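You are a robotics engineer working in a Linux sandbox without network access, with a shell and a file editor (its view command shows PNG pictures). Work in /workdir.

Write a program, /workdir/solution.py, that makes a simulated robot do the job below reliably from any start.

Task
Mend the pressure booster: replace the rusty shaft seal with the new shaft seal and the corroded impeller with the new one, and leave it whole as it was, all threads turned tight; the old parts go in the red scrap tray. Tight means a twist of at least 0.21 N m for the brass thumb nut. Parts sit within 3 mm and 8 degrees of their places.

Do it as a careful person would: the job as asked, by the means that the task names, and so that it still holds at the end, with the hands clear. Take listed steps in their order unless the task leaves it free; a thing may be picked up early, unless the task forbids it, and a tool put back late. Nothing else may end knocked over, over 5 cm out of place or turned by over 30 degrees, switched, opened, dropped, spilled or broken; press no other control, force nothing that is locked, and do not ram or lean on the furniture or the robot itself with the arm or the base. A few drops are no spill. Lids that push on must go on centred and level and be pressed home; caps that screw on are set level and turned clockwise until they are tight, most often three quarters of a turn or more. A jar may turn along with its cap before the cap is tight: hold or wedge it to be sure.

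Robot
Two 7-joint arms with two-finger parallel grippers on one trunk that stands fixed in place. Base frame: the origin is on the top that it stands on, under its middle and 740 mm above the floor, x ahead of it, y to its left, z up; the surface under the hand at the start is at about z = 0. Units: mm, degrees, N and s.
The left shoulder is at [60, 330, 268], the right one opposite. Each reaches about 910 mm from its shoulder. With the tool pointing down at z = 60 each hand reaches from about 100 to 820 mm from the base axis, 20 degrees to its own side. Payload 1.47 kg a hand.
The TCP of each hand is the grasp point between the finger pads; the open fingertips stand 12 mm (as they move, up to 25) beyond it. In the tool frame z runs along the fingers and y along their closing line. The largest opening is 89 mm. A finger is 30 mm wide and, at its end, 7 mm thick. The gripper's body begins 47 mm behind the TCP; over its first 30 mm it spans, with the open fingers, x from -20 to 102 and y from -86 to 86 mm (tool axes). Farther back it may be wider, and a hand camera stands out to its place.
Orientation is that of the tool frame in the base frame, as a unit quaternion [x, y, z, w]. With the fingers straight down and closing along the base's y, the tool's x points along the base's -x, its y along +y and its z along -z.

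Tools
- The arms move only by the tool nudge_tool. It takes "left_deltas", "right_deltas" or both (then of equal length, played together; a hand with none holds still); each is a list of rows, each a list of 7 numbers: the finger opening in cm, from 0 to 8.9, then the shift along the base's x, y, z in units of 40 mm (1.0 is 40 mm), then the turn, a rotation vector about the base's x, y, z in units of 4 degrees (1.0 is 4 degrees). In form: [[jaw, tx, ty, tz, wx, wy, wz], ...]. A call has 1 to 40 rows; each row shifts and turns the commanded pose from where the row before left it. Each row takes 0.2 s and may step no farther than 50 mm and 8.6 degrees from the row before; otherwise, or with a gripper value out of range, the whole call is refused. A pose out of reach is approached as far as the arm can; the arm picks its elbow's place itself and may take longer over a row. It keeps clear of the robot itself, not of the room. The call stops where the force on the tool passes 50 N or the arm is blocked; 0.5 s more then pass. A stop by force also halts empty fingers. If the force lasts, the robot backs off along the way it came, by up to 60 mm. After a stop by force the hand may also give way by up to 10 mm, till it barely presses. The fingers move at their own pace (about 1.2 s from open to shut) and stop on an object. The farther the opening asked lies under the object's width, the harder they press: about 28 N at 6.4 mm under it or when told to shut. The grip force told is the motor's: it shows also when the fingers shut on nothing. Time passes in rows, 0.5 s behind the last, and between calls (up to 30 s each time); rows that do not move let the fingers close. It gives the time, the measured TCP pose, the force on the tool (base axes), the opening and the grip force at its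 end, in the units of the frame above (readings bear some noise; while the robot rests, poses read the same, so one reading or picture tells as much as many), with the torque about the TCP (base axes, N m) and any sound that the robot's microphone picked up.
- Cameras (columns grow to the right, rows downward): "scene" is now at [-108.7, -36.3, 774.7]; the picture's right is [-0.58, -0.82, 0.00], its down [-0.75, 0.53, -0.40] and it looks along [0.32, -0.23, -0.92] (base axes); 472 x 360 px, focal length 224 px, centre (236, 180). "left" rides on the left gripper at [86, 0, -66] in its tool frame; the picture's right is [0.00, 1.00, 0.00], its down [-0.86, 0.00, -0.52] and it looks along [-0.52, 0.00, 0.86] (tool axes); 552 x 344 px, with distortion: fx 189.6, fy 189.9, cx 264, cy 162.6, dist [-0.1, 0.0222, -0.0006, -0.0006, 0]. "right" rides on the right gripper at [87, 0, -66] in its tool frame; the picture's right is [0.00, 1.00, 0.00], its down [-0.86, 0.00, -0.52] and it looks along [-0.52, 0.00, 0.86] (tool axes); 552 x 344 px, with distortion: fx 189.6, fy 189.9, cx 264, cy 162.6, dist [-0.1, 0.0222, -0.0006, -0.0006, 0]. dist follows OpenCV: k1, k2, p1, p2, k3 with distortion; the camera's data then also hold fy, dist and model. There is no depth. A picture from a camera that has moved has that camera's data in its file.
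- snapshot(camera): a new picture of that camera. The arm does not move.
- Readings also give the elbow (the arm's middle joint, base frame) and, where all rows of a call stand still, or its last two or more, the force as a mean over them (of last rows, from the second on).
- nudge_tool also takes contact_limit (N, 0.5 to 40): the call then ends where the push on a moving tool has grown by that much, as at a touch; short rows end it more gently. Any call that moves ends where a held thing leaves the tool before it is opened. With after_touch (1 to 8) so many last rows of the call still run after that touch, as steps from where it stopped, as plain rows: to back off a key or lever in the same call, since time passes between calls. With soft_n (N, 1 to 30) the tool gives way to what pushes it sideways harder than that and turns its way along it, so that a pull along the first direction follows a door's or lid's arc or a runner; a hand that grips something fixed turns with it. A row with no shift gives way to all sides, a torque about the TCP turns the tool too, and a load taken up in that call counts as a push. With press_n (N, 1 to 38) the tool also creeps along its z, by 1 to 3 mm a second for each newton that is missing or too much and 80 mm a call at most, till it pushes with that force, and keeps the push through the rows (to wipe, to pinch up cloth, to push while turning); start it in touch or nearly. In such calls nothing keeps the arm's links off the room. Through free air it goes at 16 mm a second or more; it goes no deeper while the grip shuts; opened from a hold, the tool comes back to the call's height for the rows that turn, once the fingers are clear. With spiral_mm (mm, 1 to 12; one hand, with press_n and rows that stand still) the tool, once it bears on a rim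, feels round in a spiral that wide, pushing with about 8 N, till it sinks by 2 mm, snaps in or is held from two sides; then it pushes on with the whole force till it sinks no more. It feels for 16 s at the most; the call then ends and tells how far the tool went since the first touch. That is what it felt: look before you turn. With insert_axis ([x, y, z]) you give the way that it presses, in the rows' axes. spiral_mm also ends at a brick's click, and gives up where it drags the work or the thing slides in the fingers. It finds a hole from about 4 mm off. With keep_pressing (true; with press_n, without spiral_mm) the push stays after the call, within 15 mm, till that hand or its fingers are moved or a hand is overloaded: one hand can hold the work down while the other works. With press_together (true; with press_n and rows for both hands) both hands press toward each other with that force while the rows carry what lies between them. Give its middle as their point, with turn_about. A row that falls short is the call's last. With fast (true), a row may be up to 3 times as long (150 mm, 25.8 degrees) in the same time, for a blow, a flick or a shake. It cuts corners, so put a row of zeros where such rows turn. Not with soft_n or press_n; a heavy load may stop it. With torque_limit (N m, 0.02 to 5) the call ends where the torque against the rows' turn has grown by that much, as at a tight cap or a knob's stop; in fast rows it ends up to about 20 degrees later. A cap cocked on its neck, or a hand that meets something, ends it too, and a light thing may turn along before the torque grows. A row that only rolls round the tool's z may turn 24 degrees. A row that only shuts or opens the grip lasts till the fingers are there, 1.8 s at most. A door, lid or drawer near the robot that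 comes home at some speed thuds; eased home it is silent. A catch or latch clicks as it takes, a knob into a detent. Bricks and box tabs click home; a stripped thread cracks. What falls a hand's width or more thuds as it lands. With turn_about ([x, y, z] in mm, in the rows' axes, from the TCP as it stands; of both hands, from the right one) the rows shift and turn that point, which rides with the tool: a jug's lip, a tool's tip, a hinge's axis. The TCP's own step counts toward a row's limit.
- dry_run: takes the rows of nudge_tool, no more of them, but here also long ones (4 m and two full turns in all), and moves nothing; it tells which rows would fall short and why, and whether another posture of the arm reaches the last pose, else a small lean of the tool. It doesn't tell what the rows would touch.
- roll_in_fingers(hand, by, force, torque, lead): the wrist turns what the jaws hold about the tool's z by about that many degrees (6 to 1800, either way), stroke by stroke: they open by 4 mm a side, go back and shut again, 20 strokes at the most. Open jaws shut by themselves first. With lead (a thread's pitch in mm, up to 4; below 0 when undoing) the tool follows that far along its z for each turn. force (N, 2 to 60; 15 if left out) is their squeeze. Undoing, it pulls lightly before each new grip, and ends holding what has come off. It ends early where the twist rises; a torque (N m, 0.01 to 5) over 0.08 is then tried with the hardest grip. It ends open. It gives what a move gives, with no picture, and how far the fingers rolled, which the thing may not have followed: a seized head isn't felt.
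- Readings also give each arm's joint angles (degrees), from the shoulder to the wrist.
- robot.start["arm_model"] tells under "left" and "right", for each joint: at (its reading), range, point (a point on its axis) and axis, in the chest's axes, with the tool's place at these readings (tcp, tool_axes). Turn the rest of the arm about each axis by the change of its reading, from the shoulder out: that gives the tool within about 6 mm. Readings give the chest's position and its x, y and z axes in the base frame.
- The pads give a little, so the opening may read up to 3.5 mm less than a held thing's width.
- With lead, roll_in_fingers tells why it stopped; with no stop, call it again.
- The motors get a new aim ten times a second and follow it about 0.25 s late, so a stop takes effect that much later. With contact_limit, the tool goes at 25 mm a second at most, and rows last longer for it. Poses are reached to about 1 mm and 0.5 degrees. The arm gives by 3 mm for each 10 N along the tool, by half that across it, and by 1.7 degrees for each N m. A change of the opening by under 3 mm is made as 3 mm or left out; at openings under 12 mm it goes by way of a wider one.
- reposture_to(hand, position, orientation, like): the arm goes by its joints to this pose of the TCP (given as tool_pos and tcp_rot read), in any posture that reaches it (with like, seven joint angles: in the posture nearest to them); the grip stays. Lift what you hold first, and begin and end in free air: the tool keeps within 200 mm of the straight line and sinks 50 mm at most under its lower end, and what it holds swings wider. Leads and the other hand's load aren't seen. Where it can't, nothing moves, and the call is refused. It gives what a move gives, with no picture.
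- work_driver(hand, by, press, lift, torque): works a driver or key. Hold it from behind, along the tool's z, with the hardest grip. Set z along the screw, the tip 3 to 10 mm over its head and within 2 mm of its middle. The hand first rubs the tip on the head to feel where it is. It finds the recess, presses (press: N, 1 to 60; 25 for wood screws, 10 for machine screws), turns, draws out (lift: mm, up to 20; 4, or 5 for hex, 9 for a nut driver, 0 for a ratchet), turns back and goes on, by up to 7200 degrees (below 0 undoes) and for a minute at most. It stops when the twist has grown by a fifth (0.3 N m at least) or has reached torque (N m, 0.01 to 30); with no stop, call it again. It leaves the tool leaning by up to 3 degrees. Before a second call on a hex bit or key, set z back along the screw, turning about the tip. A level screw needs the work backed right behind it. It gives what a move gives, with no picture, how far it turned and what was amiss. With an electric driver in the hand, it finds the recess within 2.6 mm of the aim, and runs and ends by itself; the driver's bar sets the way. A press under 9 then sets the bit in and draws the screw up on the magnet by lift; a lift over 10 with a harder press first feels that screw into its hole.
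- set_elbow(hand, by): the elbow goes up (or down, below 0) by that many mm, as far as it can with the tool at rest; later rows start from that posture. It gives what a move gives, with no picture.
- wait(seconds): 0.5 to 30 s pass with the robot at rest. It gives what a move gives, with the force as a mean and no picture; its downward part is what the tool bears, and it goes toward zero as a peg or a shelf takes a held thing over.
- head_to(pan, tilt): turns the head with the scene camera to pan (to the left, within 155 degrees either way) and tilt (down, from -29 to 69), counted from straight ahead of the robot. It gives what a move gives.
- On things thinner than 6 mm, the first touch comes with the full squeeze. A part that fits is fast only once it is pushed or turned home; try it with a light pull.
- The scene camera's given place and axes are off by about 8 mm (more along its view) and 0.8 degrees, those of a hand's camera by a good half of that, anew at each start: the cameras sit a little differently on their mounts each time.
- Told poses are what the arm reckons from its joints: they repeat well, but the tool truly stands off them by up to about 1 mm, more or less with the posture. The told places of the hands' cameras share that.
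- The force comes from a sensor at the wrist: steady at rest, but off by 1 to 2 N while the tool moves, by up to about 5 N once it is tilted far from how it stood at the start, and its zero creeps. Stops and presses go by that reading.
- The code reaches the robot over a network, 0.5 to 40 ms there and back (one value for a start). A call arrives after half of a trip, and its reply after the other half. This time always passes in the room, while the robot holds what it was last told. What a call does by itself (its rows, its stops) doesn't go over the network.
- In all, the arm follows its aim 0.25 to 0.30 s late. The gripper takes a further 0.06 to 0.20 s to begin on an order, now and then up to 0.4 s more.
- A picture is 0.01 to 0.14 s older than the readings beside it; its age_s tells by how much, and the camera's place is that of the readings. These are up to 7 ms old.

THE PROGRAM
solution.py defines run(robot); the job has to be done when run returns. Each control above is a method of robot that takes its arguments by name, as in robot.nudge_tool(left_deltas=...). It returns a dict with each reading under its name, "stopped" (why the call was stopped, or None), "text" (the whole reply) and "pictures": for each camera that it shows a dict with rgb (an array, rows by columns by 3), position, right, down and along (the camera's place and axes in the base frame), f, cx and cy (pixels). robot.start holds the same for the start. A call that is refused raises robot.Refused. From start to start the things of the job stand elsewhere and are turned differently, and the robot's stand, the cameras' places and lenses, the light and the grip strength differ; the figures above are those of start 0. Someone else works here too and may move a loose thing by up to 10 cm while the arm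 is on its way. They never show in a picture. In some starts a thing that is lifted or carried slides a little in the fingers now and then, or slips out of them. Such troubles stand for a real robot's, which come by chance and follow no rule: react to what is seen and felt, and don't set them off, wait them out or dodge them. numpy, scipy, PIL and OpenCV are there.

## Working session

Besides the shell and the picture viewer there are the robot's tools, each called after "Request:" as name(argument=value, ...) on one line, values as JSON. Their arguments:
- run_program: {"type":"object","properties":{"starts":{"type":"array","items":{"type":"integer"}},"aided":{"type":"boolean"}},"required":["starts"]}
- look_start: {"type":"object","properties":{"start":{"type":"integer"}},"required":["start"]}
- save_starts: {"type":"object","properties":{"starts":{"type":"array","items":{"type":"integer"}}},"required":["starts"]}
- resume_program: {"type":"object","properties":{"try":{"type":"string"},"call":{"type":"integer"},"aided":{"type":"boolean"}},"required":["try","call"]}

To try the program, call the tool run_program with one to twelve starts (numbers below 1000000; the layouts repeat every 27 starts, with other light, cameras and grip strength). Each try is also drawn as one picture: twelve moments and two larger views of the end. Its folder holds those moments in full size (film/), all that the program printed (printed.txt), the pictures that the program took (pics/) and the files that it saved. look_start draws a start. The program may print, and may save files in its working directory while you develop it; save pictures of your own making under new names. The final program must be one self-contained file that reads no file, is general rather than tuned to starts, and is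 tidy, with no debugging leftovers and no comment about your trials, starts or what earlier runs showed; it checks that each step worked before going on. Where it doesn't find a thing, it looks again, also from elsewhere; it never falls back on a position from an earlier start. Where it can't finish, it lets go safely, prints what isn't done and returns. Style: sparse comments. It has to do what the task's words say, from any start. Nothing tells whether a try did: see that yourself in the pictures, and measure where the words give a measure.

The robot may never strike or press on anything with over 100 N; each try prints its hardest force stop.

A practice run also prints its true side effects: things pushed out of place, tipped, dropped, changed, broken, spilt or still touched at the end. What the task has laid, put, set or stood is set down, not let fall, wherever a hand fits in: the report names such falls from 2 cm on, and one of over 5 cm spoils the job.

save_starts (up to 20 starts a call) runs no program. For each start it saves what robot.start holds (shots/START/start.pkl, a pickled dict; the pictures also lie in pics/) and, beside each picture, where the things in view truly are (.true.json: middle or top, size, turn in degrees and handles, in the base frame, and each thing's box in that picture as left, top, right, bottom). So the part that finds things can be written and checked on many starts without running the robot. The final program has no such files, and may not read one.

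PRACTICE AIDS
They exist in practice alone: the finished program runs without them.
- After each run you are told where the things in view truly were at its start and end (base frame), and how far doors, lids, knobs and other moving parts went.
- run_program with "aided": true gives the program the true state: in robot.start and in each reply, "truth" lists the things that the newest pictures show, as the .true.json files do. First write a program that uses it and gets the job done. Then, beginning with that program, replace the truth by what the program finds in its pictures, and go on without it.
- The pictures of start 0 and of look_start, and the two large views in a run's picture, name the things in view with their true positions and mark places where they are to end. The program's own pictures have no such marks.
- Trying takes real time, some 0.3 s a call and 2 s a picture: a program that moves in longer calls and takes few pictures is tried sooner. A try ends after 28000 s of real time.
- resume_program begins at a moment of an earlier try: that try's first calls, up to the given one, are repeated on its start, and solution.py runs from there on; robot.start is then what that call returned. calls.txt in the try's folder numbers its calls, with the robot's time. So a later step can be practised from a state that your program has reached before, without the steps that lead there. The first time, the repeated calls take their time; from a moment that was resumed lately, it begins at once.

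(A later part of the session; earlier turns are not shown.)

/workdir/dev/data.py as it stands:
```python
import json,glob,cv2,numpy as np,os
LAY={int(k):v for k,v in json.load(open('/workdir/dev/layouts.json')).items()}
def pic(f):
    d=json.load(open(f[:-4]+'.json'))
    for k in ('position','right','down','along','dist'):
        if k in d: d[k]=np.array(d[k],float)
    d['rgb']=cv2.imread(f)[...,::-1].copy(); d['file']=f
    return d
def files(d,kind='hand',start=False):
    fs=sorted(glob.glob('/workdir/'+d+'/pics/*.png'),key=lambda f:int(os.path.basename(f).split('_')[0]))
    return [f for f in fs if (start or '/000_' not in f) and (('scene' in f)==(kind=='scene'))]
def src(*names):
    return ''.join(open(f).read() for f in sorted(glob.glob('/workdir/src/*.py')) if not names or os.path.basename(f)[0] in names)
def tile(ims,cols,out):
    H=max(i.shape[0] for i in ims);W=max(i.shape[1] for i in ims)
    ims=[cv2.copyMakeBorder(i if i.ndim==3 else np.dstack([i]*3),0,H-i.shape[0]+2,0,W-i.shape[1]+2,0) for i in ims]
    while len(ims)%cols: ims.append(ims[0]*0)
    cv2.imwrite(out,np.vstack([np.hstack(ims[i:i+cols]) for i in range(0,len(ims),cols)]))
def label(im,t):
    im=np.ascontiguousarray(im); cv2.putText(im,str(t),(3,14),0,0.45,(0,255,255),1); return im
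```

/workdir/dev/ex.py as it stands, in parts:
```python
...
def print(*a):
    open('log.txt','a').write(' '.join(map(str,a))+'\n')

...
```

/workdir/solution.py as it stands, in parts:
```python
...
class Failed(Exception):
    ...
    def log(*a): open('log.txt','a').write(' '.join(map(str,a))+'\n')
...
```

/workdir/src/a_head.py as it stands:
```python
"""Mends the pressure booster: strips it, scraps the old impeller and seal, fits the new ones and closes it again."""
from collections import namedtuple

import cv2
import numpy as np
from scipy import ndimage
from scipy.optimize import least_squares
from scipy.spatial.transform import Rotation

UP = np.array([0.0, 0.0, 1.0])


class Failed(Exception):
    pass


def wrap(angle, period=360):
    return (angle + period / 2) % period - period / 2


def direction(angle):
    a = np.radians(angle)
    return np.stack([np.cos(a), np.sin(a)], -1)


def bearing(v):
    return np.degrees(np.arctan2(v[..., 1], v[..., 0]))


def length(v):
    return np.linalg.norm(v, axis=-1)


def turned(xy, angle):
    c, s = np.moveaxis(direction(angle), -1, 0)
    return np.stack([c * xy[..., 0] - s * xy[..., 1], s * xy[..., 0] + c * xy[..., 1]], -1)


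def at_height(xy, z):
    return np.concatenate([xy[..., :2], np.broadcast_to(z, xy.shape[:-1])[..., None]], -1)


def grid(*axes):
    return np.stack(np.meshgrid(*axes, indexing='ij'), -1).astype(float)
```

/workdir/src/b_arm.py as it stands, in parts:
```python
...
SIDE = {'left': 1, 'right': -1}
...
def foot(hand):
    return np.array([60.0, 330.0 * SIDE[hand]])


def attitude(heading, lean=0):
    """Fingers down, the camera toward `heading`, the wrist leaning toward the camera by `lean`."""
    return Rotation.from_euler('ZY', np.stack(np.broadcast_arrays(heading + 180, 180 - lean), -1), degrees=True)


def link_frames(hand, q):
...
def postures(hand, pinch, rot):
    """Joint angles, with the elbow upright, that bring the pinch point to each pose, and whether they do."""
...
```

View /workdir/v/a.png

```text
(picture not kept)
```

```bash
cd /workdir; cat > src/d_view.py <<'E'
# ---- Seeing ----

COLOURS = {  # ranges of log(R/G) and log(G/B), the picture's colour cast taken out
    'brass': (-0.1, 0.55, 0.5, 9), 'blue': (-9, -0.2, -0.6, -0.08), 'red': (0.6, 9, -0.3, 0.25),
    'green': (-9, -0.15, 0.0, 0.5), 'rust': (0.2, 0.9, 0.05, 0.7), 'steel': (-0.12, 0.12, -0.2, 0.12)}


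class View:
    """A picture and its camera. `mount` corrects the camera's told place (mm) and axes (degrees)."""

    def __init__(self, picture, mount=np.zeros(6)):
        self.picture = picture
        self.remount(mount)
        self.rgb = cv2.GaussianBlur(np.float32(picture['rgb']), (0, 0), 0.7)
        self.level = np.log(self.rgb + 12)
        tint = -np.diff(self.level, axis=2)
        self.tint = tint - np.median(tint[length(tint) < 0.3], axis=0)
        gx, gy = (cv2.Scharr(self.level, -1, *order, scale=1 / 32) for order in ((1, 0), (0, 1)))
        self.slope = np.sqrt((gx * gx + gy * gy).mean(2))
        doubled = np.dstack([(gx * gx - gy * gy).mean(2), (2 * gx * gy).mean(2)])
        self.grain = doubled / (self.slope ** 2 + 0.025 ** 2)[..., None]

    def remount(self, mount):
        told = np.array([self.picture[key] for key in ('right', 'down', 'along')]).T
        self.eye = self.picture['position'] + told @ mount[:3]
        self.axes = told @ Rotation.from_rotvec(mount[3:], degrees=True).as_matrix()

    def project(self, points):
        p = self.picture
        local = np.float32((points - self.eye) @ self.axes)
        x, y = np.moveaxis((local[..., :2] / np.maximum(local[..., 2:], 1)).clip(-3, 3), -1, 0)
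        k1, k2, p1, p2, k3 = np.float32(p.get('dist', np.zeros(5)))
        rr = x * x + y * y
        gain = 1 + rr * (k1 + rr * (k2 + rr * k3)) + 2 * (p1 * y + p2 * x)
        return np.stack([(x * gain + p2 * rr) * p['f'] + p['cx'], (y * gain + p1 * rr) * p.get('fy', p['f']) + p['cy']], -1)

    def colour(self, name):
        low_rg, high_rg, low_gb, high_gb = COLOURS[name]
        return np.float32(((self.tint > (low_rg, low_gb)) & (self.tint < (high_rg, high_gb))).all(2))

    def read(self, image, points, outside=0):
        return sample(image, self.project(points), outside)


def sample(image, pixels, outside=0):
    flat = np.float32(pixels).reshape(-1, 2)
    packed = np.resize(flat, (len(flat) // 4096 + 1, 4096, 2))
    values = cv2.remap(np.float32(image), packed, None, cv2.INTER_LINEAR, borderValue=(outside,) * 4)
    return values.reshape(-1, *image.shape[2:])[:len(flat)].reshape(pixels.shape[:-1] + image.shape[2:])


def ring(radius, z, centre=(0, 0), n=20):
    """Edge pieces, as pairs of close points, round a level circle."""
    return at_height(centre + radius * direction(np.arange(n)[:, None] * 360 / n + [-2, 2]), z)


def outline(corners, n=5):
    corners = np.array(corners, float)
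    share = ((np.arange(n)[:, None] + [0.95, 1.05]) / (n + 1))[..., None]
    return np.concatenate([a + share * (b - a) for a, b in zip(corners, np.roll(corners, -1, 0))])


def oblong(x, y, z, n=5):
    return outline([[x, y, z], [-x, y, z], [-x, -y, z], [x, -y, z]], n)


def placed(points, pose):
    """`points` of a thing that stands at each pose (x, y, z, turn)."""
    pose = np.expand_dims(pose, tuple(range(-points.ndim, -1)))
    return at_height(turned(points, pose[..., 3]) + pose[..., :2], points[..., 2] + pose[..., 2])


def pieces(view, edges):
    ends = view.project(edges)
    run = ends[..., 1, :] - ends[..., 0, :]
    return ends.mean(-2), run[..., ::-1] * np.float32([1, -1]) / (length(run)[..., None] + 1e-9)


def agreement(view, edges):
    """How well the picture's edges run along these edge pieces, from -1 to 1."""
    middle, normal = pieces(view, edges)
    grain, nx, ny = sample(view.grain, middle), normal[..., 0], normal[..., 1]
    return (grain[..., 0] * (nx * nx - ny * ny) + grain[..., 1] * 2 * nx * ny).mean(-1)


def snap_to_edges(view, edges_for, spread, reach=2.5):
    """The small change of some parameters that lays `edges_for(change)` on the picture's nearest edges."""
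    change, offsets = np.zeros(len(spread)), np.linspace(-reach, reach, 21)
    for _ in range(3):
        middle, normal = pieces(view, edges_for(change))
        across = middle[:, None] + offsets[:, None] * normal[:, None]
        step = length(sample(view.rgb, across + 0.7 * normal[:, None]) - sample(view.rgb, across - 0.7 * normal[:, None]))
        peak = step.max(1) + 1e-6
        share = (step / peak[:, None]) ** 12 + 1e-9
        found = middle + normal * (share @ offsets / share.sum(1))[:, None]
        weight = np.minimum(1, peak / 20) * (np.maximum(step[:, 0], step[:, -1]) < 0.97 * peak)

        def misfit(c):
            return np.r_[weight * ((pieces(view, edges_for(c))[0] - found) * normal).sum(1), 0.5 * c / spread]
        change = solve(misfit, change)
    return change


def solve(misfit, start):
    def slopes(x):
        return np.stack([(misfit(x + d) - misfit(x - d)) / 0.1 for d in 0.05 * np.eye(len(x))], 1)
    return least_squares(misfit, start, slopes, loss='soft_l1', f_scale=0.4, xtol=1e-4, ftol=1e-4).x


def around(pose, reach, step, turns=(0,)):
    span = np.arange(-reach, reach + step / 2, step)
    return pose + grid(span, span, [0], turns).reshape(-1, 4)


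E
cat > /tmp/cal.py <<'E'
import sys,time; sys.path.insert(0,'/workdir/dev')
from data import *
exec(src('a','b','d'))
np.set_printoptions(precision=2,suppress=True,linewidth=170)
STUDS=62*direction(np.array([0,117,-117]))
NUT=np.concatenate([ring(12.8,15),ring(3.7,15,n=8)])
def coarse(v):
    poses=grid(np.arange(-200,600,6),np.arange(-600,600,6),[0],[0]).reshape(-1,4)
    blue=v.read(v.colour('blue'),placed(np.concatenate([ring(r,165,n=12) for r in (25,42)])[:,0],poses)).mean(-1)
    brass=v.read(v.colour('brass'),placed(ring(62,177,n=40)[:,0],poses)).mean(-1)
    s=blue+2*np.minimum(brass,0.2); return poses[s.argmax()],s.max()
def cal(views,pump):
    seen=[]
    tops=np.concatenate([ring(9,179,s,8) for s in STUDS])[:,0]
    for v in views:
        poses=around(pump,36,4,np.arange(0,120,4)); sc=v.read(v.colour('brass'),placed(tops,poses)).mean(-1); p=poses[sc.argmax()]
        for c in placed(at_height(STUDS,164),p):
            ps=around(np.r_[c,0],12,1); s=agreement(v,placed(NUT,ps))+v.read(v.colour('brass'),placed(ring(9,15,n=8)[:,0],ps)).mean(-1); n=ps[s.argmax()]
            n[:2]+=snap_to_edges(v,lambda c:placed(NUT,n+np.r_[c,0,0]),[5,5])
            if s.max()>1.3: seen.append((v,n[:3]+15*UP,s.max()))
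    px=[v.project(n) for v,n,_ in seen]
    res=[]
    for t in (0,120,240):
        p0=p+[0,0,0,t]; idx=[length(placed(at_height(STUDS,179),p0)-n).argmin() for _,n,_ in seen]
        def mis(x):
            for v in views: v.remount(x[:6])
            N=placed(at_height(STUDS,179),p0+[x[6],x[7],0,x[8]])
            return np.r_[np.ravel([v.project(N[i])-u for (v,_,_),i,u in zip(seen,idx,px)]),0.3*x[:6]/[4,4,6,.5,.5,.5]]
        x=solve(mis,np.zeros(9)); res.append((np.abs(mis(x)[:-6]).mean(),x,p0+[x[6],x[7],0,x[8]]))
    e,x,P=min(res,key=lambda r:r[0])
    for v in views: v.remount(x[:6])
    return x[:6],P,[r[0] for r in res],len(seen),min(s for _,_,s in seen)
if __name__=='__main__':
  M={}
  for s in range(27):
    t=time.time(); L=LAY[s]; p,sc=coarse(View(pic(files(L['dir'],'scene',True)[0])))
    views=[View(pic(f)) for f in files(L['dir'])[:4]]
    m,P,e,n,smin=cal(views,p); M[s]=m.tolist()
    print(s,(p[:2]-L['pump'][:2]),round(sc,2),m,P[[0,1,3]]-L['pump'],np.sort(e)[:2],n,round(smin,2),round(time.time()-t,1))
  json.dump(M,open('/workdir/dev/mounts.json','w'))
E
python3 /tmp/cal.py
```

```text
0 [-12.   0.] 1.24 [-0.05 -1.39 -4.59 -0.2   0.15  0.09] [0.19 1.02 0.06] [0.09 1.35] 11 1.31 0.9
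1 [ 0. 12.] 1.22 [-0.15  2.18 -2.72 -0.43  0.02  0.03] [-0.61  0.61 -0.16] [0.1  1.12] 10 1.83 0.8
2 [-6.  0.] 1.18 [-2.89  1.27  1.2   0.07  0.17  0.2 ] [1.08 0.81 0.02] [0.12 1.17] 9 1.77 0.8
3 [-2. -2.] 1.1 [-1.59  2.76 -7.73 -0.56 -0.11 -0.02] [ 0.72 -0.79 -0.35] [0.13 1.34] 10 1.76 0.9
4 [-10. -18.] 1.04 [-2.45 -1.99 -0.3  -0.31  0.33  0.25] [ 0.02  0.68 -0.24] [0.14 1.38] 11 1.74 0.7
5 [-6. -6.] 1.3 [ 0.33 -0.57 -2.04  0.33  0.35  0.19] [-1.07  0.72 -0.03] [0.13 1.08] 9 1.82 0.7
6 [6. 0.] 1.34 [-3.56 -1.76  1.91  0.05  0.2   0.17] [ 0.32 -0.29 -0.42] [0.16 1.43] 11 1.38 0.8
7 [2. 2.] 1.28 [-4.48  6.16  3.99 -0.06  0.04  0.12] [-0.32 -0.15  0.  ] [0.33 1.55] 12 1.39 0.9
8 [ 0. -2.] 1.29 [-1.61 -0.78 -2.94  0.02  0.33  0.22] [ 0.45 -0.95 -0.13] [0.27 1.44] 10 1.33 0.8
9 [18. -6.] 1.15 [ 0.91  4.06 -6.81 -0.56  0.09  0.02] [  0.6    0.25 359.63] [0.19 1.05] 9 1.83 0.8
10 [-18.   0.] 1.29 [ 2.39  4.29 -0.53 -0.23 -0.27 -0.22] [ 0.79 -0.24 -0.3 ] [0.08 1.07] 10 1.85 0.8
11 [-4.  8.] 1.16 [ 5.21 -1.43 -0.76  0.15  0.19 -0.  ] [-0.58  0.03 -0.13] [0.15 1.45] 11 1.77 0.8
12 [-10.  -4.] 1.27 [ 5.   -3.06 -1.71  0.23  0.09 -0.06] [ 1.35 -0.74  0.01] [0.22 1.49] 11 1.79 0.8
13 [  6. -12.] 1.26 [ 3.08  0.11  0.45 -0.57  0.14  0.  ] [-0.46 -0.06  0.07] [0.09 1.07] 10 1.84 0.8
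14 [-12.   0.] 1.22 [-0.19  3.19 -7.7  -0.41  0.53  0.28] [ 0.8  -0.88 -0.12] [0.08 1.04] 10 1.85 0.8
15 [-10.   2.] 1.2 [-5.37  3.33  2.74 -0.67  0.56  0.45] [ 0.7  -0.64  0.59] [0.31 1.65] 10 1.47 0.9
16 [  2. -10.] 1.28 [-1.49  7.2   5.48 -0.27 -0.42 -0.19] [-0.04 -0.85 -0.69] [0.35 1.52] 12 1.4 0.8
17 [-12.   0.] 1.33 [ 1.1   2.16 -8.76 -0.12 -0.38 -0.27] [0.49 0.83 0.59] [0.16 1.04] 9 1.83 0.7
18 [-12.   0.] 1.3 [  0.54   0.03 -10.44   0.18  -0.02  -0.02] [ -0.52  -0.96 359.72] [0.15 1.06] 9 1.77 0.8
19 [6. 6.] 1.3 [ 4.22 -1.56  0.17 -0.35 -0.07 -0.15] [-1.5   0.74  0.12] [0.16 1.42] 10 1.3 0.8
20 [ 0. 18.] 1.29 [-0.11 -0.46 -2.57 -0.72  0.37  0.22] [-0.78 -0.18 -0.13] [0.11 1.38] 11 1.31 0.8
21 [ 18. -12.] 1.3 [-4.01  1.15 -3.52 -0.45  0.19  0.2 ] [ 0.67 -0.33  0.04] [0.31 1.17] 10 1.75 0.8
22 [  2. -10.] 1.16 [-4.56  1.74  5.74 -0.12  0.89  0.57] [-0.75  0.06 -0.36] [0.39 1.5 ] 12 1.3 0.8
23 [  6. -12.] 1.12 [-2.23 -3.23  7.92 -0.19 -0.09 -0.02] [ 0.9  -0.27  0.2 ] [0.32 1.47] 10 1.42 0.8
24 [-4. -6.] 1.33 [ 1.96  4.09 -9.14 -0.3   0.01 -0.03] [ 0.23  0.25 -0.38] [0.18 1.44] 10 1.56 0.9
25 [0. 6.] 1.21 [-4.08 -2.38 -4.08 -0.08  0.31  0.32] [ 0.2   0.25 -0.22] [0.13 1.41] 11 1.34 0.8
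26 [12. -2.] 1.27 [-6.95  2.22 -1.81 -0.36 -0.56 -0.15] [ 0.83 -0.89  0.07] [0.18 1.18] 9 1.66 0.8
```

```bash
cd /workdir; cp /tmp/cal.py dev/cal.py; cat > /tmp/geo.py <<'E'
import sys,time; sys.path.insert(0,'/workdir/dev')
from cal import *
M={int(k):np.array(v) for k,v in json.load(open('/workdir/dev/mounts.json')).items()}
def scan(items,rs,zs):
    S=np.zeros((len(zs),len(rs)))
    for v,c in items:
        E=np.array([[ring(r,z,c,36) for r in rs] for z in zs])
        m,n=pieces(v,E); st=length(sample(v.level,m+0.5*n)-sample(v.level,m-0.5*n)); S+=np.sqrt(st).mean(-1)
    S/=len(items)
    pk=(S==ndimage.maximum_filter(S,size=(13,7)))
    print(sorted([(round(float(S[i,j]),2),float(rs[j]),float(zs[i])) for i,j in zip(*np.nonzero(pk))],reverse=True)[:7])
A=[];N=[];I=[];Se=[];VV={}
for s in range(27):
    L=LAY[s]; V=[View(pic(f),M[s]) for f in files(L['dir'])]; VV[s]=V
    if s not in (0,1,5,6,8,12,16,17,25,13,9): continue
    for v in V[:4]:
        A.append((v,np.array(L['pump'][:2])))
        for c in placed(at_height(STUDS,0),np.array([*L['pump'][:2],0,L['pump'][2]])): N.append((v,c[:2]))
    for v in V:
        for k,lst in (('imp',I),('seal',Se)):
            c=np.array(L[k][:2]); u=v.project(np.r_[c,10])
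            if 20<u[0]<530 and 20<u[1]<190 and length(v.eye[:2]-c)<300: lst.append((v,c))
scan(A,np.arange(8,90,.5),np.arange(100,200,1.))
scan(N,np.arange(2,17,.2).round(1),np.arange(160,186,.5))
scan(I,np.arange(20,40,.5),np.arange(-4,24,1.))
scan(Se,np.arange(3,17,.25),np.arange(-4,30,1.))
# ortho views of pole foot and leaflet
ims=[]
for z in (0,60,110,125):
    G=grid(np.arange(120,-130,-1),np.arange(90,-90,-1),[z])[:,:,0]
    ims.append(label(np.uint8(np.median([v.read(v.rgb,G) for s in (2,5,9,13,14,1,8) for v in VV[s] if v.read(v.rgb,G).min()>0 and v.project(np.array([0,0,100.]))[1]<200],0))[...,::-1],z))
for s in (0,6,18,9):
    x,y,a=LAY[s]['leaf']; g=grid(np.arange(330,-30,-1.5),np.arange(250,-250,-1.5))
    P=np.stack([-96.5+g[...,0]*np.sin(np.radians(27)),g[...,1],g[...,0]*np.cos(np.radians(27))],-1)
    W=placed(P,np.array([x,y,0,a+90])); vs=sorted(VV[s],key=lambda v:-(v.read(v.rgb,W)[...,0]>50).mean()*(v.eye[0]<x-150))[:2]
    for v in vs: ims.append(np.uint8(v.read(v.rgb,W))[...,::-1].copy())
tile(ims,4,'/workdir/v/a.png')
E
python3 /tmp/geo.py
```

```text
[(0.9, 12.0, 193.0), (0.5, 17.0, 183.0), (0.48, 50.5, 162.0), (0.47, 74.0, 114.0), (0.42, 20.5, 168.0), (0.39, 17.5, 156.0), (0.36, 8.0, 134.0)]
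[(0.61, 14.0, 178.0), (0.61, 2.8, 180.0), (0.41, 2.0, 160.0), (0.38, 6.4, 166.0)]
[(0.57, 35.5, 3.0)]
[(0.81, 4.5, 23.0), (0.48, 9.5, 11.0), (0.42, 13.75, 21.0)]
```

View /workdir/v/a.png

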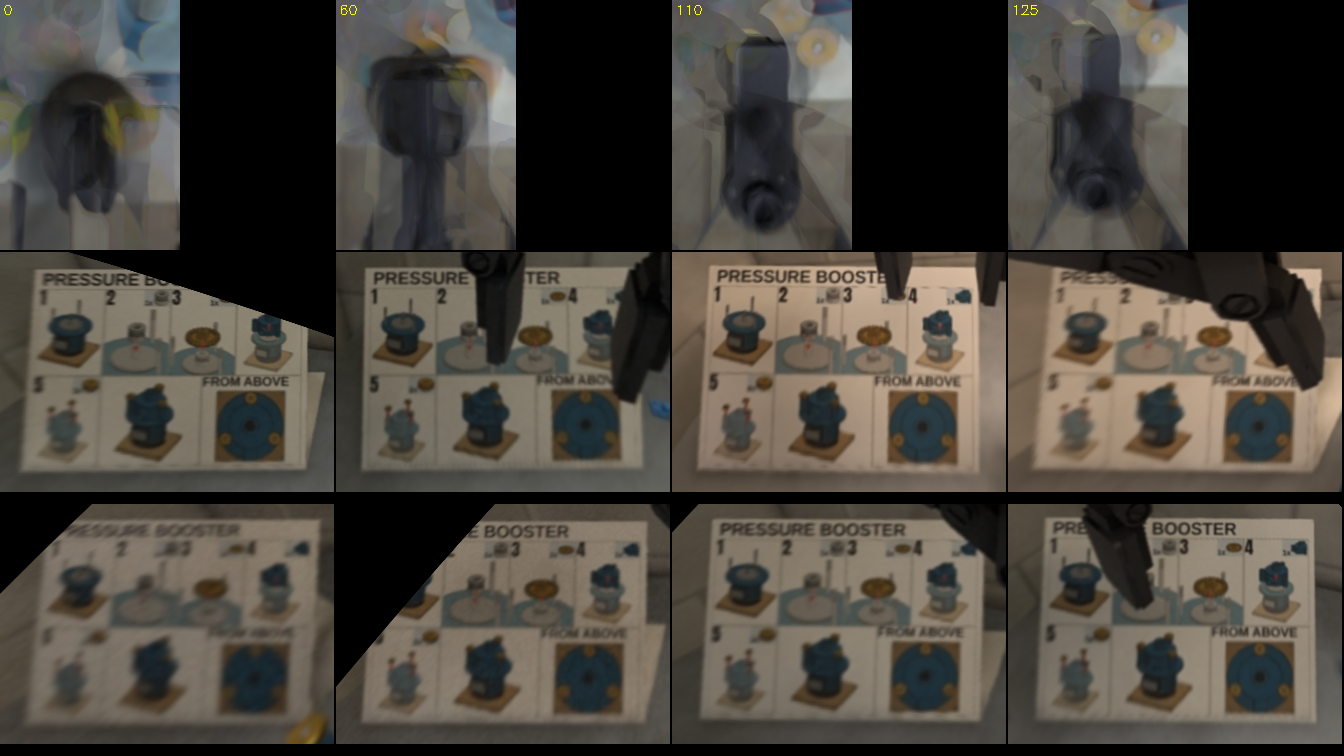

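```bash
cd /workdir
grep -h "gap 3[6-9]\|gap 4[0-2]" runs/013_start0/log.txt | grep -v " 0.[0-3] q" | cut -c1-120 | head -3
cat >> src/b_arm.py <<'E'
LINK_BALLS = {  # x, y toward the other arm, z, radius, with all joints at zero
    1: [[0, 72, 268, 50], [0, 65, 330, 48], [0, 10, 390, 48], [0, 0, 450, 46]],
    2: [[10, 0, 510, 46], [52, 0, 561, 48]],
    3: [[52, -62, 561, 48], [20, -55, 625, 44], [-20, -10, 680, 44], [-25, 0, 740, 42]],
    4: [[-25, 0, 800, 46], [-25, 0, 850, 58], [-25, 0, 903, 58]],
    5: [[-101, 0, 880, 46], [-101, 0, 930, 45], [-101, 0, 980, 42]]}


def hand_balls(opening):
    y = opening / 2
    half = np.array([[9, y + 4, 18, 6], [-9, y + 4, 18, 6], [8, y + 5, 5, 8], [-8, y + 5, 5, 8], [0, y + 6, -14, 16],
                     [0, y + 18, -38, 17], [0, y + 28, -64, 16], [0, 30, -68, 23], [0, 18, -100, 33]])
    return np.vstack([half, half * [1, -1, 1, 1],
                      [[0, 0, -68, 24], [0, 0, -135, 42], [-32, 0, -92, 22], [55, 0, -88, 12], [86, 0, -66, 19]]])


def balls(hand, q, opening):
    """Centres, for each posture, and radii of balls that cover an arm."""
    frames, tcp, tool = link_frames(hand, q)
    groups = [(*frames[i][:2], np.array(b) * [1, -SIDE[hand], 1, 1]) for i, b in LINK_BALLS.items()]
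    groups.append((tool, tcp, hand_balls(opening)))
    centres = [b[:, :3] @ rot.transpose(0, 2, 1) + shift[:, None] for rot, shift, b in groups]
    return np.concatenate(centres, 1), np.concatenate([b[:, 3] for *_, b in groups])


E
cat > src/c_room.py <<'E'
TRAVEL_Z = 350.0
LEAFLET_SLOPE = np.array([np.sin(np.radians(30)), 0, np.cos(np.radians(30))])
STUDS = 62 * direction(np.array([0, 117, -117]))


class Pose(namedtuple('Pose', 'point heading lean')):
    """Where the hand's pinch point is and how the hand stands."""

    def raised(self, by):
        return self._replace(point=self.point + by * UP)

    def backed_to(self, z):
        rise = z - self.point[..., 2]
        aside = (rise * np.tan(np.radians(self.lean)))[..., None] * direction(self.heading)
        return self._replace(point=self.point + at_height(aside, rise))


def reaching(tip, heading, lean):
    """The pose over tip's x and y in which the fingers' lowest corner is at tip's z."""
    drop = 5.5 * np.cos(np.radians(lean)) + 15 * np.abs(np.sin(np.radians(lean)))
    return Pose(tip + np.multiply.outer(drop, UP), heading, lean)


def span(low, high):
    return np.linspace(low, high, int((high - low) / 8) + 2)


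def drum(centre, radius, low, high):
    rim = direction(span(0, 7 * radius) * 360 / (7 * radius))
    return np.vstack([at_height(centre + radius * rim, z) for z in span(low, high)]
                     + [at_height(centre + r * rim, high) for r in span(0, radius)])


def block(low, high):
    return grid(*map(span, low, high)).reshape(-1, 3)


class Room:
    """What the working arm has to keep clear of, as clouds of points."""

    def __init__(self, hand):
        self.hand = hand
        pole = drum((0, 0), 36, 100, 700)
        pole[:, 0] += 6 - 0.264 * pole[:, 2]
        self.fixed = [pole, drum((0, 0), 48, 0, 50), block((-105, -26, 90), (81, 26, 112))]
        for x, y in map(foot, SIDE):
            self.fixed += [drum((x, y), 66, 0, 320), block((x - 100, y - 25, 10), (x - 50, y + 25, 60))]
        self.low, self.high = np.array([-290, -480]), np.array([560, 480])

    def clearance(self, q, opening, others):
        centres, radii = balls(self.hand, q, opening)
        walls = np.minimum(centres[..., :2] - self.low, self.high - centres[..., :2]).min(2)
        tree = cKDTree(np.vstack(self.fixed + others), balanced_tree=False, compact_nodes=False)
        things = tree.query(centres, distance_upper_bound=100)[0]
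        things[:, :len(LINK_BALLS[1])] = np.inf
        return np.minimum((np.minimum(walls, things) - radii).min(1), centres[:, -1, 2] - radii[-1])

    def cost(self, poses, opening, others, lift=0):
        """How awkward it is to reach down to each of these poses; infinite where there is no room."""
        clear = poses.raised(lift)
        way = [poses] + [clear.backed_to(np.minimum(clear.point[:, 2] + rise, TRAVEL_Z)) for rise in (15, 45, 80, 130, 200, 400)]
        heading, lean = np.tile(poses.heading, len(way)), np.tile(poses.lean, len(way))
        q, reached = postures(self.hand, np.vstack([p.point for p in way]), attitude(heading, lean))
        room = np.where(reached, self.clearance(q, opening, others), -1).reshape(len(way), -1).min(0)
        self.room = room
        wrist = np.abs(q[:len(room), 6])
        return np.where(room > 2, np.maximum(0, 25 - room) ** 2 / 10 + np.abs(poses.lean) + wrist / 30, np.inf)


E
sed -i 's/^from scipy.spatial.transform/from scipy.spatial import cKDTree\nfrom scipy.spatial.transform/' src/a_head.py
cat > dev/plan_test.py <<'E'
import sys,time; sys.path.insert(0,'/workdir/dev')
from data import *
exec(src('a','b','c','d'))
for s in range(27):
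    L=LAY[s]; h='left' if L['pump'][1]>0 else 'right'; R=Room(h); pump=np.array([*L['pump'][:2],0,L['pump'][2]])
    g=grid(span(0,305),span(-210,210)).reshape(-1,2); sheet=g[:,:1]*LEAFLET_SLOPE+g[:,1:]*[0,1,0]-[96.5,0,0]
    leaf=placed(sheet,np.array([*L['leaf'][:2],0,L['leaf'][2]+90])) if L['leaf'] else np.zeros((1,3))
    tp=np.array([*L['tray'][:2],0,L['tray'][2]+90]); tray=placed(oblong(85,60,28,24)[:,0],tp)
    R.fixed+=[leaf,tray,placed(np.vstack([block((-80,-80,10),(80,80,10)),drum((0,0),76,0,112)]+[drum(c,3,112,180) for c in STUDS]),pump)]
    al=np.vstack([leaf,tray]); R.low[1]=min(-393,al[:,1].min())-100; R.high[1]=max(393,al[:,1].max())+100
    out=[s,h[0]]; t=time.time()
    G=grid([0,10,18,25,32,-10,-20,-30],np.arange(0,360,10)); sh=G.shape[:2]; G=G.reshape(-1,2)
    def best(tip,G,op,others,lift=0):
        c=R.cost(reaching(np.array(tip,float),G[:,1],G[:,0]),op,others,lift); i=c.argmin()
        return 'NONE(%d)'%R.room.max() if np.isinf(c[i]) else '%d/%d/%d'%(G[i,0],wrap(G[i,1]),R.room[i])
    out+=['seal',best([*L['seal'][:2],4],G,40,[drum(L['imp'][:2],36,0,20)])]
    G2=grid([0,10,18,25,32,-10,-20,-30],L['imp'][2]+np.arange(4)*90).reshape(-1,2)
    out+=['imp',best([*L['imp'][:2],10],G2,32,[drum(L['seal'][:2],14,0,22)])]
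    out+=['tray',best([*L['tray'][:2],8],G,36,[])]
    out+=['pump',best([*pump[:2],122],G,38,[],45)]
    out+=['nuts']
    for c in placed(at_height(STUDS,166),pump):
        cs=R.cost(reaching(c,G[:,1],G[:,0]),36,[drum(pump[:2],10,160,192)],25).reshape(sh); rm=R.room.reshape(sh)
        out+=['r%d'%length(c[:2]-foot(h)),((rm>8).sum(1)*10)[:5].tolist()] if (rm[0]>8).sum()<27 else []
    print(*out,round(time.time()-t,1))
E
python3 dev/plan_test.py
```

```text
rows 422.1 [150.1, -119.8, 195.3] F [0.0, -0.2, 0.3] T [0.01, 0.01, 0.01] gap 40.0 28.2 q [48, -53, 17, 162, 14, 71, 53]
rows 423.2 [150.0, -120.8, 197.4] F [0.2, -0.5, -3.1] T [0.07, -0.03, -0.01] gap 40.0 27.9 q [48, -54, 17, 162, 14, 71, 
rows 424.1 [149.8, -120.9, 202.4] F [-0.5, -0.4, -4.0] T [0.0, -0.08, -0.01] gap 40.0 27.8 q [48, -54, 17, 161, 14, 72, 
0 r seal 25/40/23 imp 0/53/73 tray 10/-40/26 pump 0/70/10 nuts 1.5
1 r seal 0/60/38 imp 0/67/81 tray 25/-20/21 pump 0/70/10 nuts 1.2
2 l seal 10/40/28 imp 0/-33/26 tray 0/-80/36 pump 0/-60/10 nuts r112 [0, 110, 130, 150, 140] 1.1
3 l seal 0/-70/75 imp 0/-46/70 tray 18/150/17 pump 10/-80/11 nuts r126 [0, 120, 160, 180, 170] 1.0
4 l seal 0/-80/30 imp 0/-60/20 tray 0/40/20 pump 0/-70/10 nuts 1.0
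5 l seal 32/0/10 imp 10/-9/22 tray 0/-70/35 pump 0/-60/10 nuts r112 [0, 110, 130, 150, 140] 1.3
6 r seal -10/160/20 imp 0/146/17 tray 18/-20/24 pump 0/70/10 nuts r165 [0, 220, 250, 260, 210] 1.4
7 r seal 0/160/17 imp 25/-1/28 tray 0/-90/16 pump 10/100/11 nuts r105 [0, 20, 120, 130, 100] 1.4
8 l seal 0/40/16 imp 18/-26/21 tray 0/-80/43 pump 0/-70/10 nuts 1.3
9 l seal 25/-20/27 imp 18/-17/25 tray 0/-70/36 pump 0/-60/10 nuts r112 [0, 110, 130, 150, 140] 1.4
10 r seal 32/20/11 imp 0/46/37 tray 18/-150/15 pump 0/70/10 nuts 1.4
11 r seal 0/50/37 imp 0/100/14 tray 18/-150/19 pump 10/100/11 nuts r105 [0, 20, 120, 130, 100] 1.4
12 r seal 10/40/25 imp 10/50/17 tray 10/-120/26 pump 10/100/11 nuts r105 [0, 20, 120, 130, 100] 1.4
13 r seal 0/50/19 imp 0/37/77 tray 18/-150/21 pump 0/70/10 nuts 1.4
14 r seal 0/60/33 imp 0/52/46 tray 10/-60/19 pump 0/70/10 nuts 1.4
15 r seal 18/0/24 imp 25/67/14 tray 0/80/37 pump 0/70/10 nuts 1.3
16 r seal NONE(-1) imp 0/111/41 tray 10/-130/27 pump 10/100/11 nuts r105 [0, 20, 120, 130, 100] 1.5
17 l seal 25/-160/10 imp 18/31/27 tray 0/-70/29 pump 0/-60/10 nuts r112 [0, 110, 130, 150, 140] 1.4
18 l seal 25/60/18 imp 0/-3/35 tray 0/-70/41 pump 0/-60/10 nuts r112 [0, 110, 130, 150, 140] 1.4
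19 l seal 0/-40/37 imp 32/87/18 tray 0/-60/26 pump 0/-60/10 nuts r112 [0, 110, 130, 150, 140] 1.4
20 r seal 0/-140/21 imp 0/58/57 tray 10/-50/26 pump 0/70/10 nuts 1.4
21 r seal 0/70/34 imp 0/6/68 tray 10/-60/25 pump 0/70/10 nuts 1.4
22 r seal 25/40/23 imp 0/16/21 tray 10/-120/26 pump 10/100/11 nuts r105 [0, 20, 120, 130, 100] 1.4
23 l seal 32/70/20 imp 18/80/16 tray 0/-70/35 pump 0/-60/10 nuts r112 [0, 110, 130, 150, 140] 1.4
24 r seal 25/30/21 imp 10/-12/35 tray 0/70/42 pump 0/60/10 nuts 1.3
25 r seal 25/50/24 imp 18/-13/24 tray 18/-30/20 pump 0/70/10 nuts r165 [0, 210, 250, 250, 210] 1.4
26 l seal 10/-90/15 imp 0/-16/32 tray 0/-80/32 pump 0/-70/10 nuts 1.4
```

```bash
cd /workdir; cat > src/e_shapes.py <<'E'
# A shape has coloured spots and edges; it looks the same again after `period` degrees, or at any turn with 0.
Shape = namedtuple('Shape', 'spots edges period')


def spots(radius, z, centre=(0, 0), n=8):
    return ring(radius, z, centre, n)[:, 0]


def impeller_shapes(colour):
    disc = [(colour, np.vstack([spots(30, 8, n=12), spots(18, 8)])), ('not ' + colour, spots(44, 4, n=12))]
    return Shape(disc, ring(35.5, 3), 0), Shape(disc, np.vstack([oblong(10, 10, 20), oblong(4.9, 3.6, 20)]), 180)


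def on_leaflet(points):
    """From places on the sheet, counted from the middle of its big top view, to the leaflet's frame."""
    return points[..., :1] * LEAFLET_SLOPE + points[..., 1:2] * [0, 1, 0] + 56 * UP


NUT = [Shape([('brass', spots(9, 15))], np.vstack([ring(13.3, 15), ring(3.7, 15, n=12)]), 0)]
SEAL = [Shape([('dark', spots(2, 22, n=4)), ('steel', spots(10, 22))], np.vstack([ring(13.7, 22), ring(5.1, 22)]), 0)]
RUSTY_SEAL = [Shape([('rust', spots(10, 22))], ring(13.7, 22), 0)]
PIPE = np.vstack([ring(12.5, 80), ring(19.5, 80)])
DOME = [('blue', np.vstack([spots(16, 80), spots(42, 52, n=12)]))]
BOSSES = np.vstack([ring(r, 52, stud, 10) for stud in STUDS for r in (4.2, 10.5)])
CASING = Shape(DOME, PIPE, 0), Shape(DOME, np.vstack([PIPE, BOSSES]), 360)
TRAY = (Shape([('red', spots(45, 6))], ring(0, 0, n=1), 0),
        Shape([('red', oblong(76, 51, 16)[:, 0]), ('not red', oblong(99, 74, 16)[:, 0])], oblong(85, 60, 28), 180))
SHEET = oblong(150, 210, 0, 8) + [86, 126, 0]
LEAFLET = (Shape([('blue', on_leaflet(spots(26, 0))), ('not blue', on_leaflet(spots(62, 0)))], ring(0, 0, n=1), 0),
           Shape([('blue', on_leaflet(np.vstack([spots(26, 0)] + [spots(12, 0, c, 4) for c in ((32, 150), (158, 274), (156, -24))]))),
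                  ('not blue', on_leaflet(spots(62, 0)))],
                 on_leaflet(np.vstack([SHEET, oblong(52, 52, 0)])), 360))


def likeness(views, shape, poses, votes=1):
    """Colour and edge match, up to 2, of the shape at each pose: the mean of its `votes` best views."""
    edges, scores = placed(shape.edges, poses), []
    patches = [(colour, placed(points, poses)) for colour, points in shape.spots]
    for view in views:
        tint = np.prod([view.read(view.colour(colour), points).mean(-1) for colour, points in patches], 0)
        scores.append(tint + np.minimum(1, 2 * tint) * agreement(view, edges))
    return np.sort(scores, 0)[-votes:].mean(0)


def search(views, shapes, centre, reach, step, votes=1, tries=3):
    """The best few (score, pose) of a thing within reach of a pose, best first."""
    rough, fine = shapes[0], shapes[-1]
    poses = around(centre * [1, 1, 1, 0], reach, step)
    colour, points = rough.spots[0]
    probes = placed(points[::len(points) // 2], poses)
    poses = poses[sum(view.read(view.colour(colour), probes).max(1) > 0 for view in views) >= votes]
    scores, found = likeness(views, rough, poses, votes), []
    while len(poses) and len(found) < tries:
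        peak = poses[scores.argmax()]
        near = around(peak, 1.5 * step, step / 2, np.arange(0, fine.period or 1, 3))
        near = around(near[likeness(views, fine, near, votes).argmax()], step / 2, step / 4, (-1, 0, 1))
        fit = likeness(views, fine, near, votes)
        found.append((fit.max(), near[fit.argmax()]))
        far = length(poses - peak) > 25
        poses, scores = poses[far], scores[far]
    return sorted(found, key=lambda f: -f[0])


E
python3 - <<'E'
s=open('/workdir/src/d_view.py').read()
s=s.replace("""    def colour(self, name):
""","""    def colour(self, name):
        if name.startswith('not '):
            return 1 - self.colour(name[4:])
        if name == 'dark':
            grey = self.level.mean(2)
            return ((cv2.GaussianBlur(grey, (0, 0), 9) - grey) / 0.4).clip(0, 1)
""")
open('/workdir/src/d_view.py','w').write(s)
E
cat > dev/find_test.py <<'E'
import sys,time; sys.path.insert(0,'/workdir/dev')
from data import *
exec(src('a','b','c','d','e'))
np.set_printoptions(precision=0,suppress=True,linewidth=170)
M={int(k):np.array(v) for k,v in json.load(open('/workdir/dev/mounts.json')).items()}
for s in range(27):
    L=LAY[s]; V=[View(pic(f),M[s]) for f in files(L['dir'])]; c=np.array([*L['pump'][:2],0,0]); out=[s]; t=time.time()
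    for k,sh,reach,step in (('leaf',LEAFLET,480,8),('tray',TRAY,540,12),('imp',impeller_shapes('brass'),480,5),('seal',SEAL,480,2.5)):
        if not L[k]: continue
        tr=np.array([*L[k][:2],0,L[k][2]+(90 if k in('leaf','tray') else 0)])
        if k=='leaf': tr[:2]+=turned(np.array([-96.5+32,-126]),tr[3])
        f=search(V,sh,c,reach,step,2)
        if not f: out+=[k,'none']; continue
        d=f[0][1]-tr
        out+=['|',k,'%.2f/%.2f'%(f[0][0],max([a for a,p in f if length(p[:2]-f[0][1][:2])>60]+[0])),'%d,%d'%(d[0],d[1]),'%d'%wrap(d[3],sh[-1].period or 1)]
    print(*out,round(time.time()-t,1))
E
python3 dev/find_test.py
```

```text
0 | leaf 1.54/0.53 1,3 1 | tray 1.81/0.00 3,-3 0 | imp 1.59/0.61 -1,0 0 | seal 1.92/1.33 0,0 0 8.5
1 | leaf 1.50/0.46 2,1 1 | tray 1.71/0.00 -1,-3 0 | imp 1.50/0.57 2,1 7 | seal 1.69/1.39 1,0 0 10.7
2 | leaf 1.51/0.48 3,1 0 | tray 1.93/0.00 2,5 -2 | imp 1.41/0.53 1,1 -4 | seal 1.56/1.24 2,3 0 10.4
3 | leaf 0.45/0.43 264,194 32 | tray 0.72/0.00 4,12 -8 | imp 1.45/0.00 1,0 -1 | seal 1.68/1.28 1,-2 0 10.1
4 | tray 1.96/0.00 1,-3 1 | imp 1.71/0.56 0,0 3 | seal 1.68/1.29 0,0 0 7.9
5 | leaf 1.55/0.53 1,1 0 | tray 1.96/0.00 0,2 1 | imp 1.74/0.60 -1,1 0 | seal 1.62/1.24 -1,1 0 11.0
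6 | leaf 1.58/0.42 0,0 0 | tray 1.76/0.00 -4,0 0 | imp 1.68/0.00 1,-1 0 | seal 1.83/1.33 0,0 0 10.3
7 | leaf 1.33/0.00 -2,0 1 | tray 0.80/0.51 21,-30 -89 | imp 1.69/0.62 -1,0 -2 | seal 1.62/1.28 0,0 0 10.7
8 | leaf 1.52/0.38 2,-3 0 | tray 1.98/0.00 0,-2 -1 | imp 1.67/0.00 0,-2 -1 | seal 1.82/1.29 1,-1 0 7.9
9 | leaf 1.56/0.55 3,-1 0 | tray 1.96/0.00 -3,1 0 | imp 1.69/0.53 2,0 -3 | seal 1.87/1.30 0,0 0 10.0
10 | leaf 1.57/0.53 2,-1 0 | tray 1.09/0.00 6,-4 11 | imp 1.46/0.61 1,0 8 | seal 1.76/1.33 0,0 0 10.1
11 | leaf 1.33/0.00 2,-1 0 | tray 0.82/0.00 4,3 -6 | imp 1.61/0.57 -1,1 -3 | seal 1.68/1.28 0,-1 0 10.2
12 | leaf 1.38/0.57 1,0 0 | tray 1.05/0.00 0,-2 -1 | imp 1.60/0.71 2,-2 -1 | seal 1.69/1.27 3,-1 0 10.5
13 | leaf 1.49/0.51 0,0 1 | tray 1.33/0.00 2,-5 1 | imp 1.58/0.67 -1,0 -2 | seal 1.66/1.31 0,0 0 10.1
14 | leaf 1.54/0.59 2,1 1 | tray 1.80/0.00 6,-5 -1 | imp 1.60/0.48 1,0 0 | seal 1.68/1.19 2,0 0 9.9
15 | leaf 1.24/0.00 -1,-4 1 | tray 1.88/0.00 -4,-4 0 | imp 1.66/0.61 3,0 -2 | seal 1.81/1.24 1,0 0 9.9
16 | leaf 1.32/0.49 1,-3 0 | tray 1.08/0.00 -2,5 6 | imp 1.56/0.00 2,-3 1 | seal 1.75/1.30 -1,0 0 10.1
17 | leaf 1.52/0.51 0,2 1 | tray 1.96/0.00 2,3 1 | imp 1.73/0.56 -1,2 2 | seal 1.89/1.31 0,0 0 10.1
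18 | leaf 1.45/0.40 0,-2 1 | tray 1.97/0.00 -2,-1 -1 | imp 1.46/0.55 -1,-3 -1 | seal 1.68/1.37 0,-1 0 10.1
19 | leaf 1.48/0.51 -1,0 0 | tray 1.83/0.00 -1,0 1 | imp 1.66/0.00 -1,1 0 | seal 1.67/1.28 -1,0 0 10.1
20 | leaf 1.47/0.52 -1,1 0 | tray 1.87/0.00 -3,-3 -1 | imp 1.51/0.60 0,0 8 | seal 1.55/1.25 0,2 0 10.0
21 | leaf 1.44/0.00 0,1 1 | tray 1.89/0.00 1,1 0 | imp 1.56/0.54 0,0 6 | seal 1.74/1.32 0,-1 0 9.3
22 | leaf 1.25/0.42 0,-2 -1 | tray 0.61/0.00 11,-3 15 | imp 1.36/0.00 2,0 1 | seal 1.69/1.17 1,-2 0 8.4
23 | leaf 1.53/0.00 8,3 1 | tray 1.97/0.00 4,2 0 | imp 1.45/0.66 1,-1 -89 | seal 1.89/1.30 0,0 0 10.2
24 | leaf 0.48/0.41 313,126 25 | tray 0.93/0.84 31,11 87 | imp 1.62/0.59 -2,0 -1 | seal 1.87/1.33 0,1 0 10.2
25 | leaf 1.46/0.47 0,1 0 | tray 1.78/0.00 2,2 -1 | imp 1.69/0.00 1,0 1 | seal 1.92/1.39 0,0 0 10.2
26 | leaf 1.50/0.54 5,3 1 | tray 1.96/0.00 1,1 -1 | imp 1.67/0.00 0,-1 0 | seal 1.87/1.28 0,-1 0 10.2
```

```bash
cd /workdir
cat > /tmp/free.py <<'E'
import sys,time; sys.path.insert(0,'/workdir/dev')
from data import *
exec(src('a','b','c','d','e'))
M={int(k):np.array(v) for k,v in json.load(open('/workdir/dev/mounts.json')).items()}
ims=[]
for s in (0,1,3,7,15,18,20,24):
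    L=LAY[s]; V=[View(pic(f),M[s]) for f in files(L['dir'])]
    cells=grid(np.arange(600,-150,-5),L['pump'][1]+np.arange(600,-600,-5),[3])[:,:,0]
    plain=seen=0
    for v in V:
        ok=np.ones(v.slope.shape); ok[185:,150:380]=0; ok[260:]=0
        near=(v.read(ok,cells)>0.9)&(length(cells-v.eye)<1.6*v.eye[2])
        smooth=(cv2.GaussianBlur(v.slope,(0,0),1.5)<0.022)&(length(v.tint)<0.16)&(v.rgb.mean(2)>40)
        plain=plain+near*v.read(smooth,cells); seen=seen+near
    fr=plain/np.maximum(seen,1)
    im=np.zeros(fr.shape+(3,),np.uint8); im[fr>=0.5]=(200,200,200); im[(fr<0.5)&(seen>0)]=(0,140,140); im[(fr<0.15)&(seen>1)]=(0,0,220)
    ims.append(label(cv2.resize(im,None,fx=2,fy=2,interpolation=0),s))
tile(ims,3,'/workdir/v/a.png')
E
python3 /tmp/free.py
```

```text
(no output)
```

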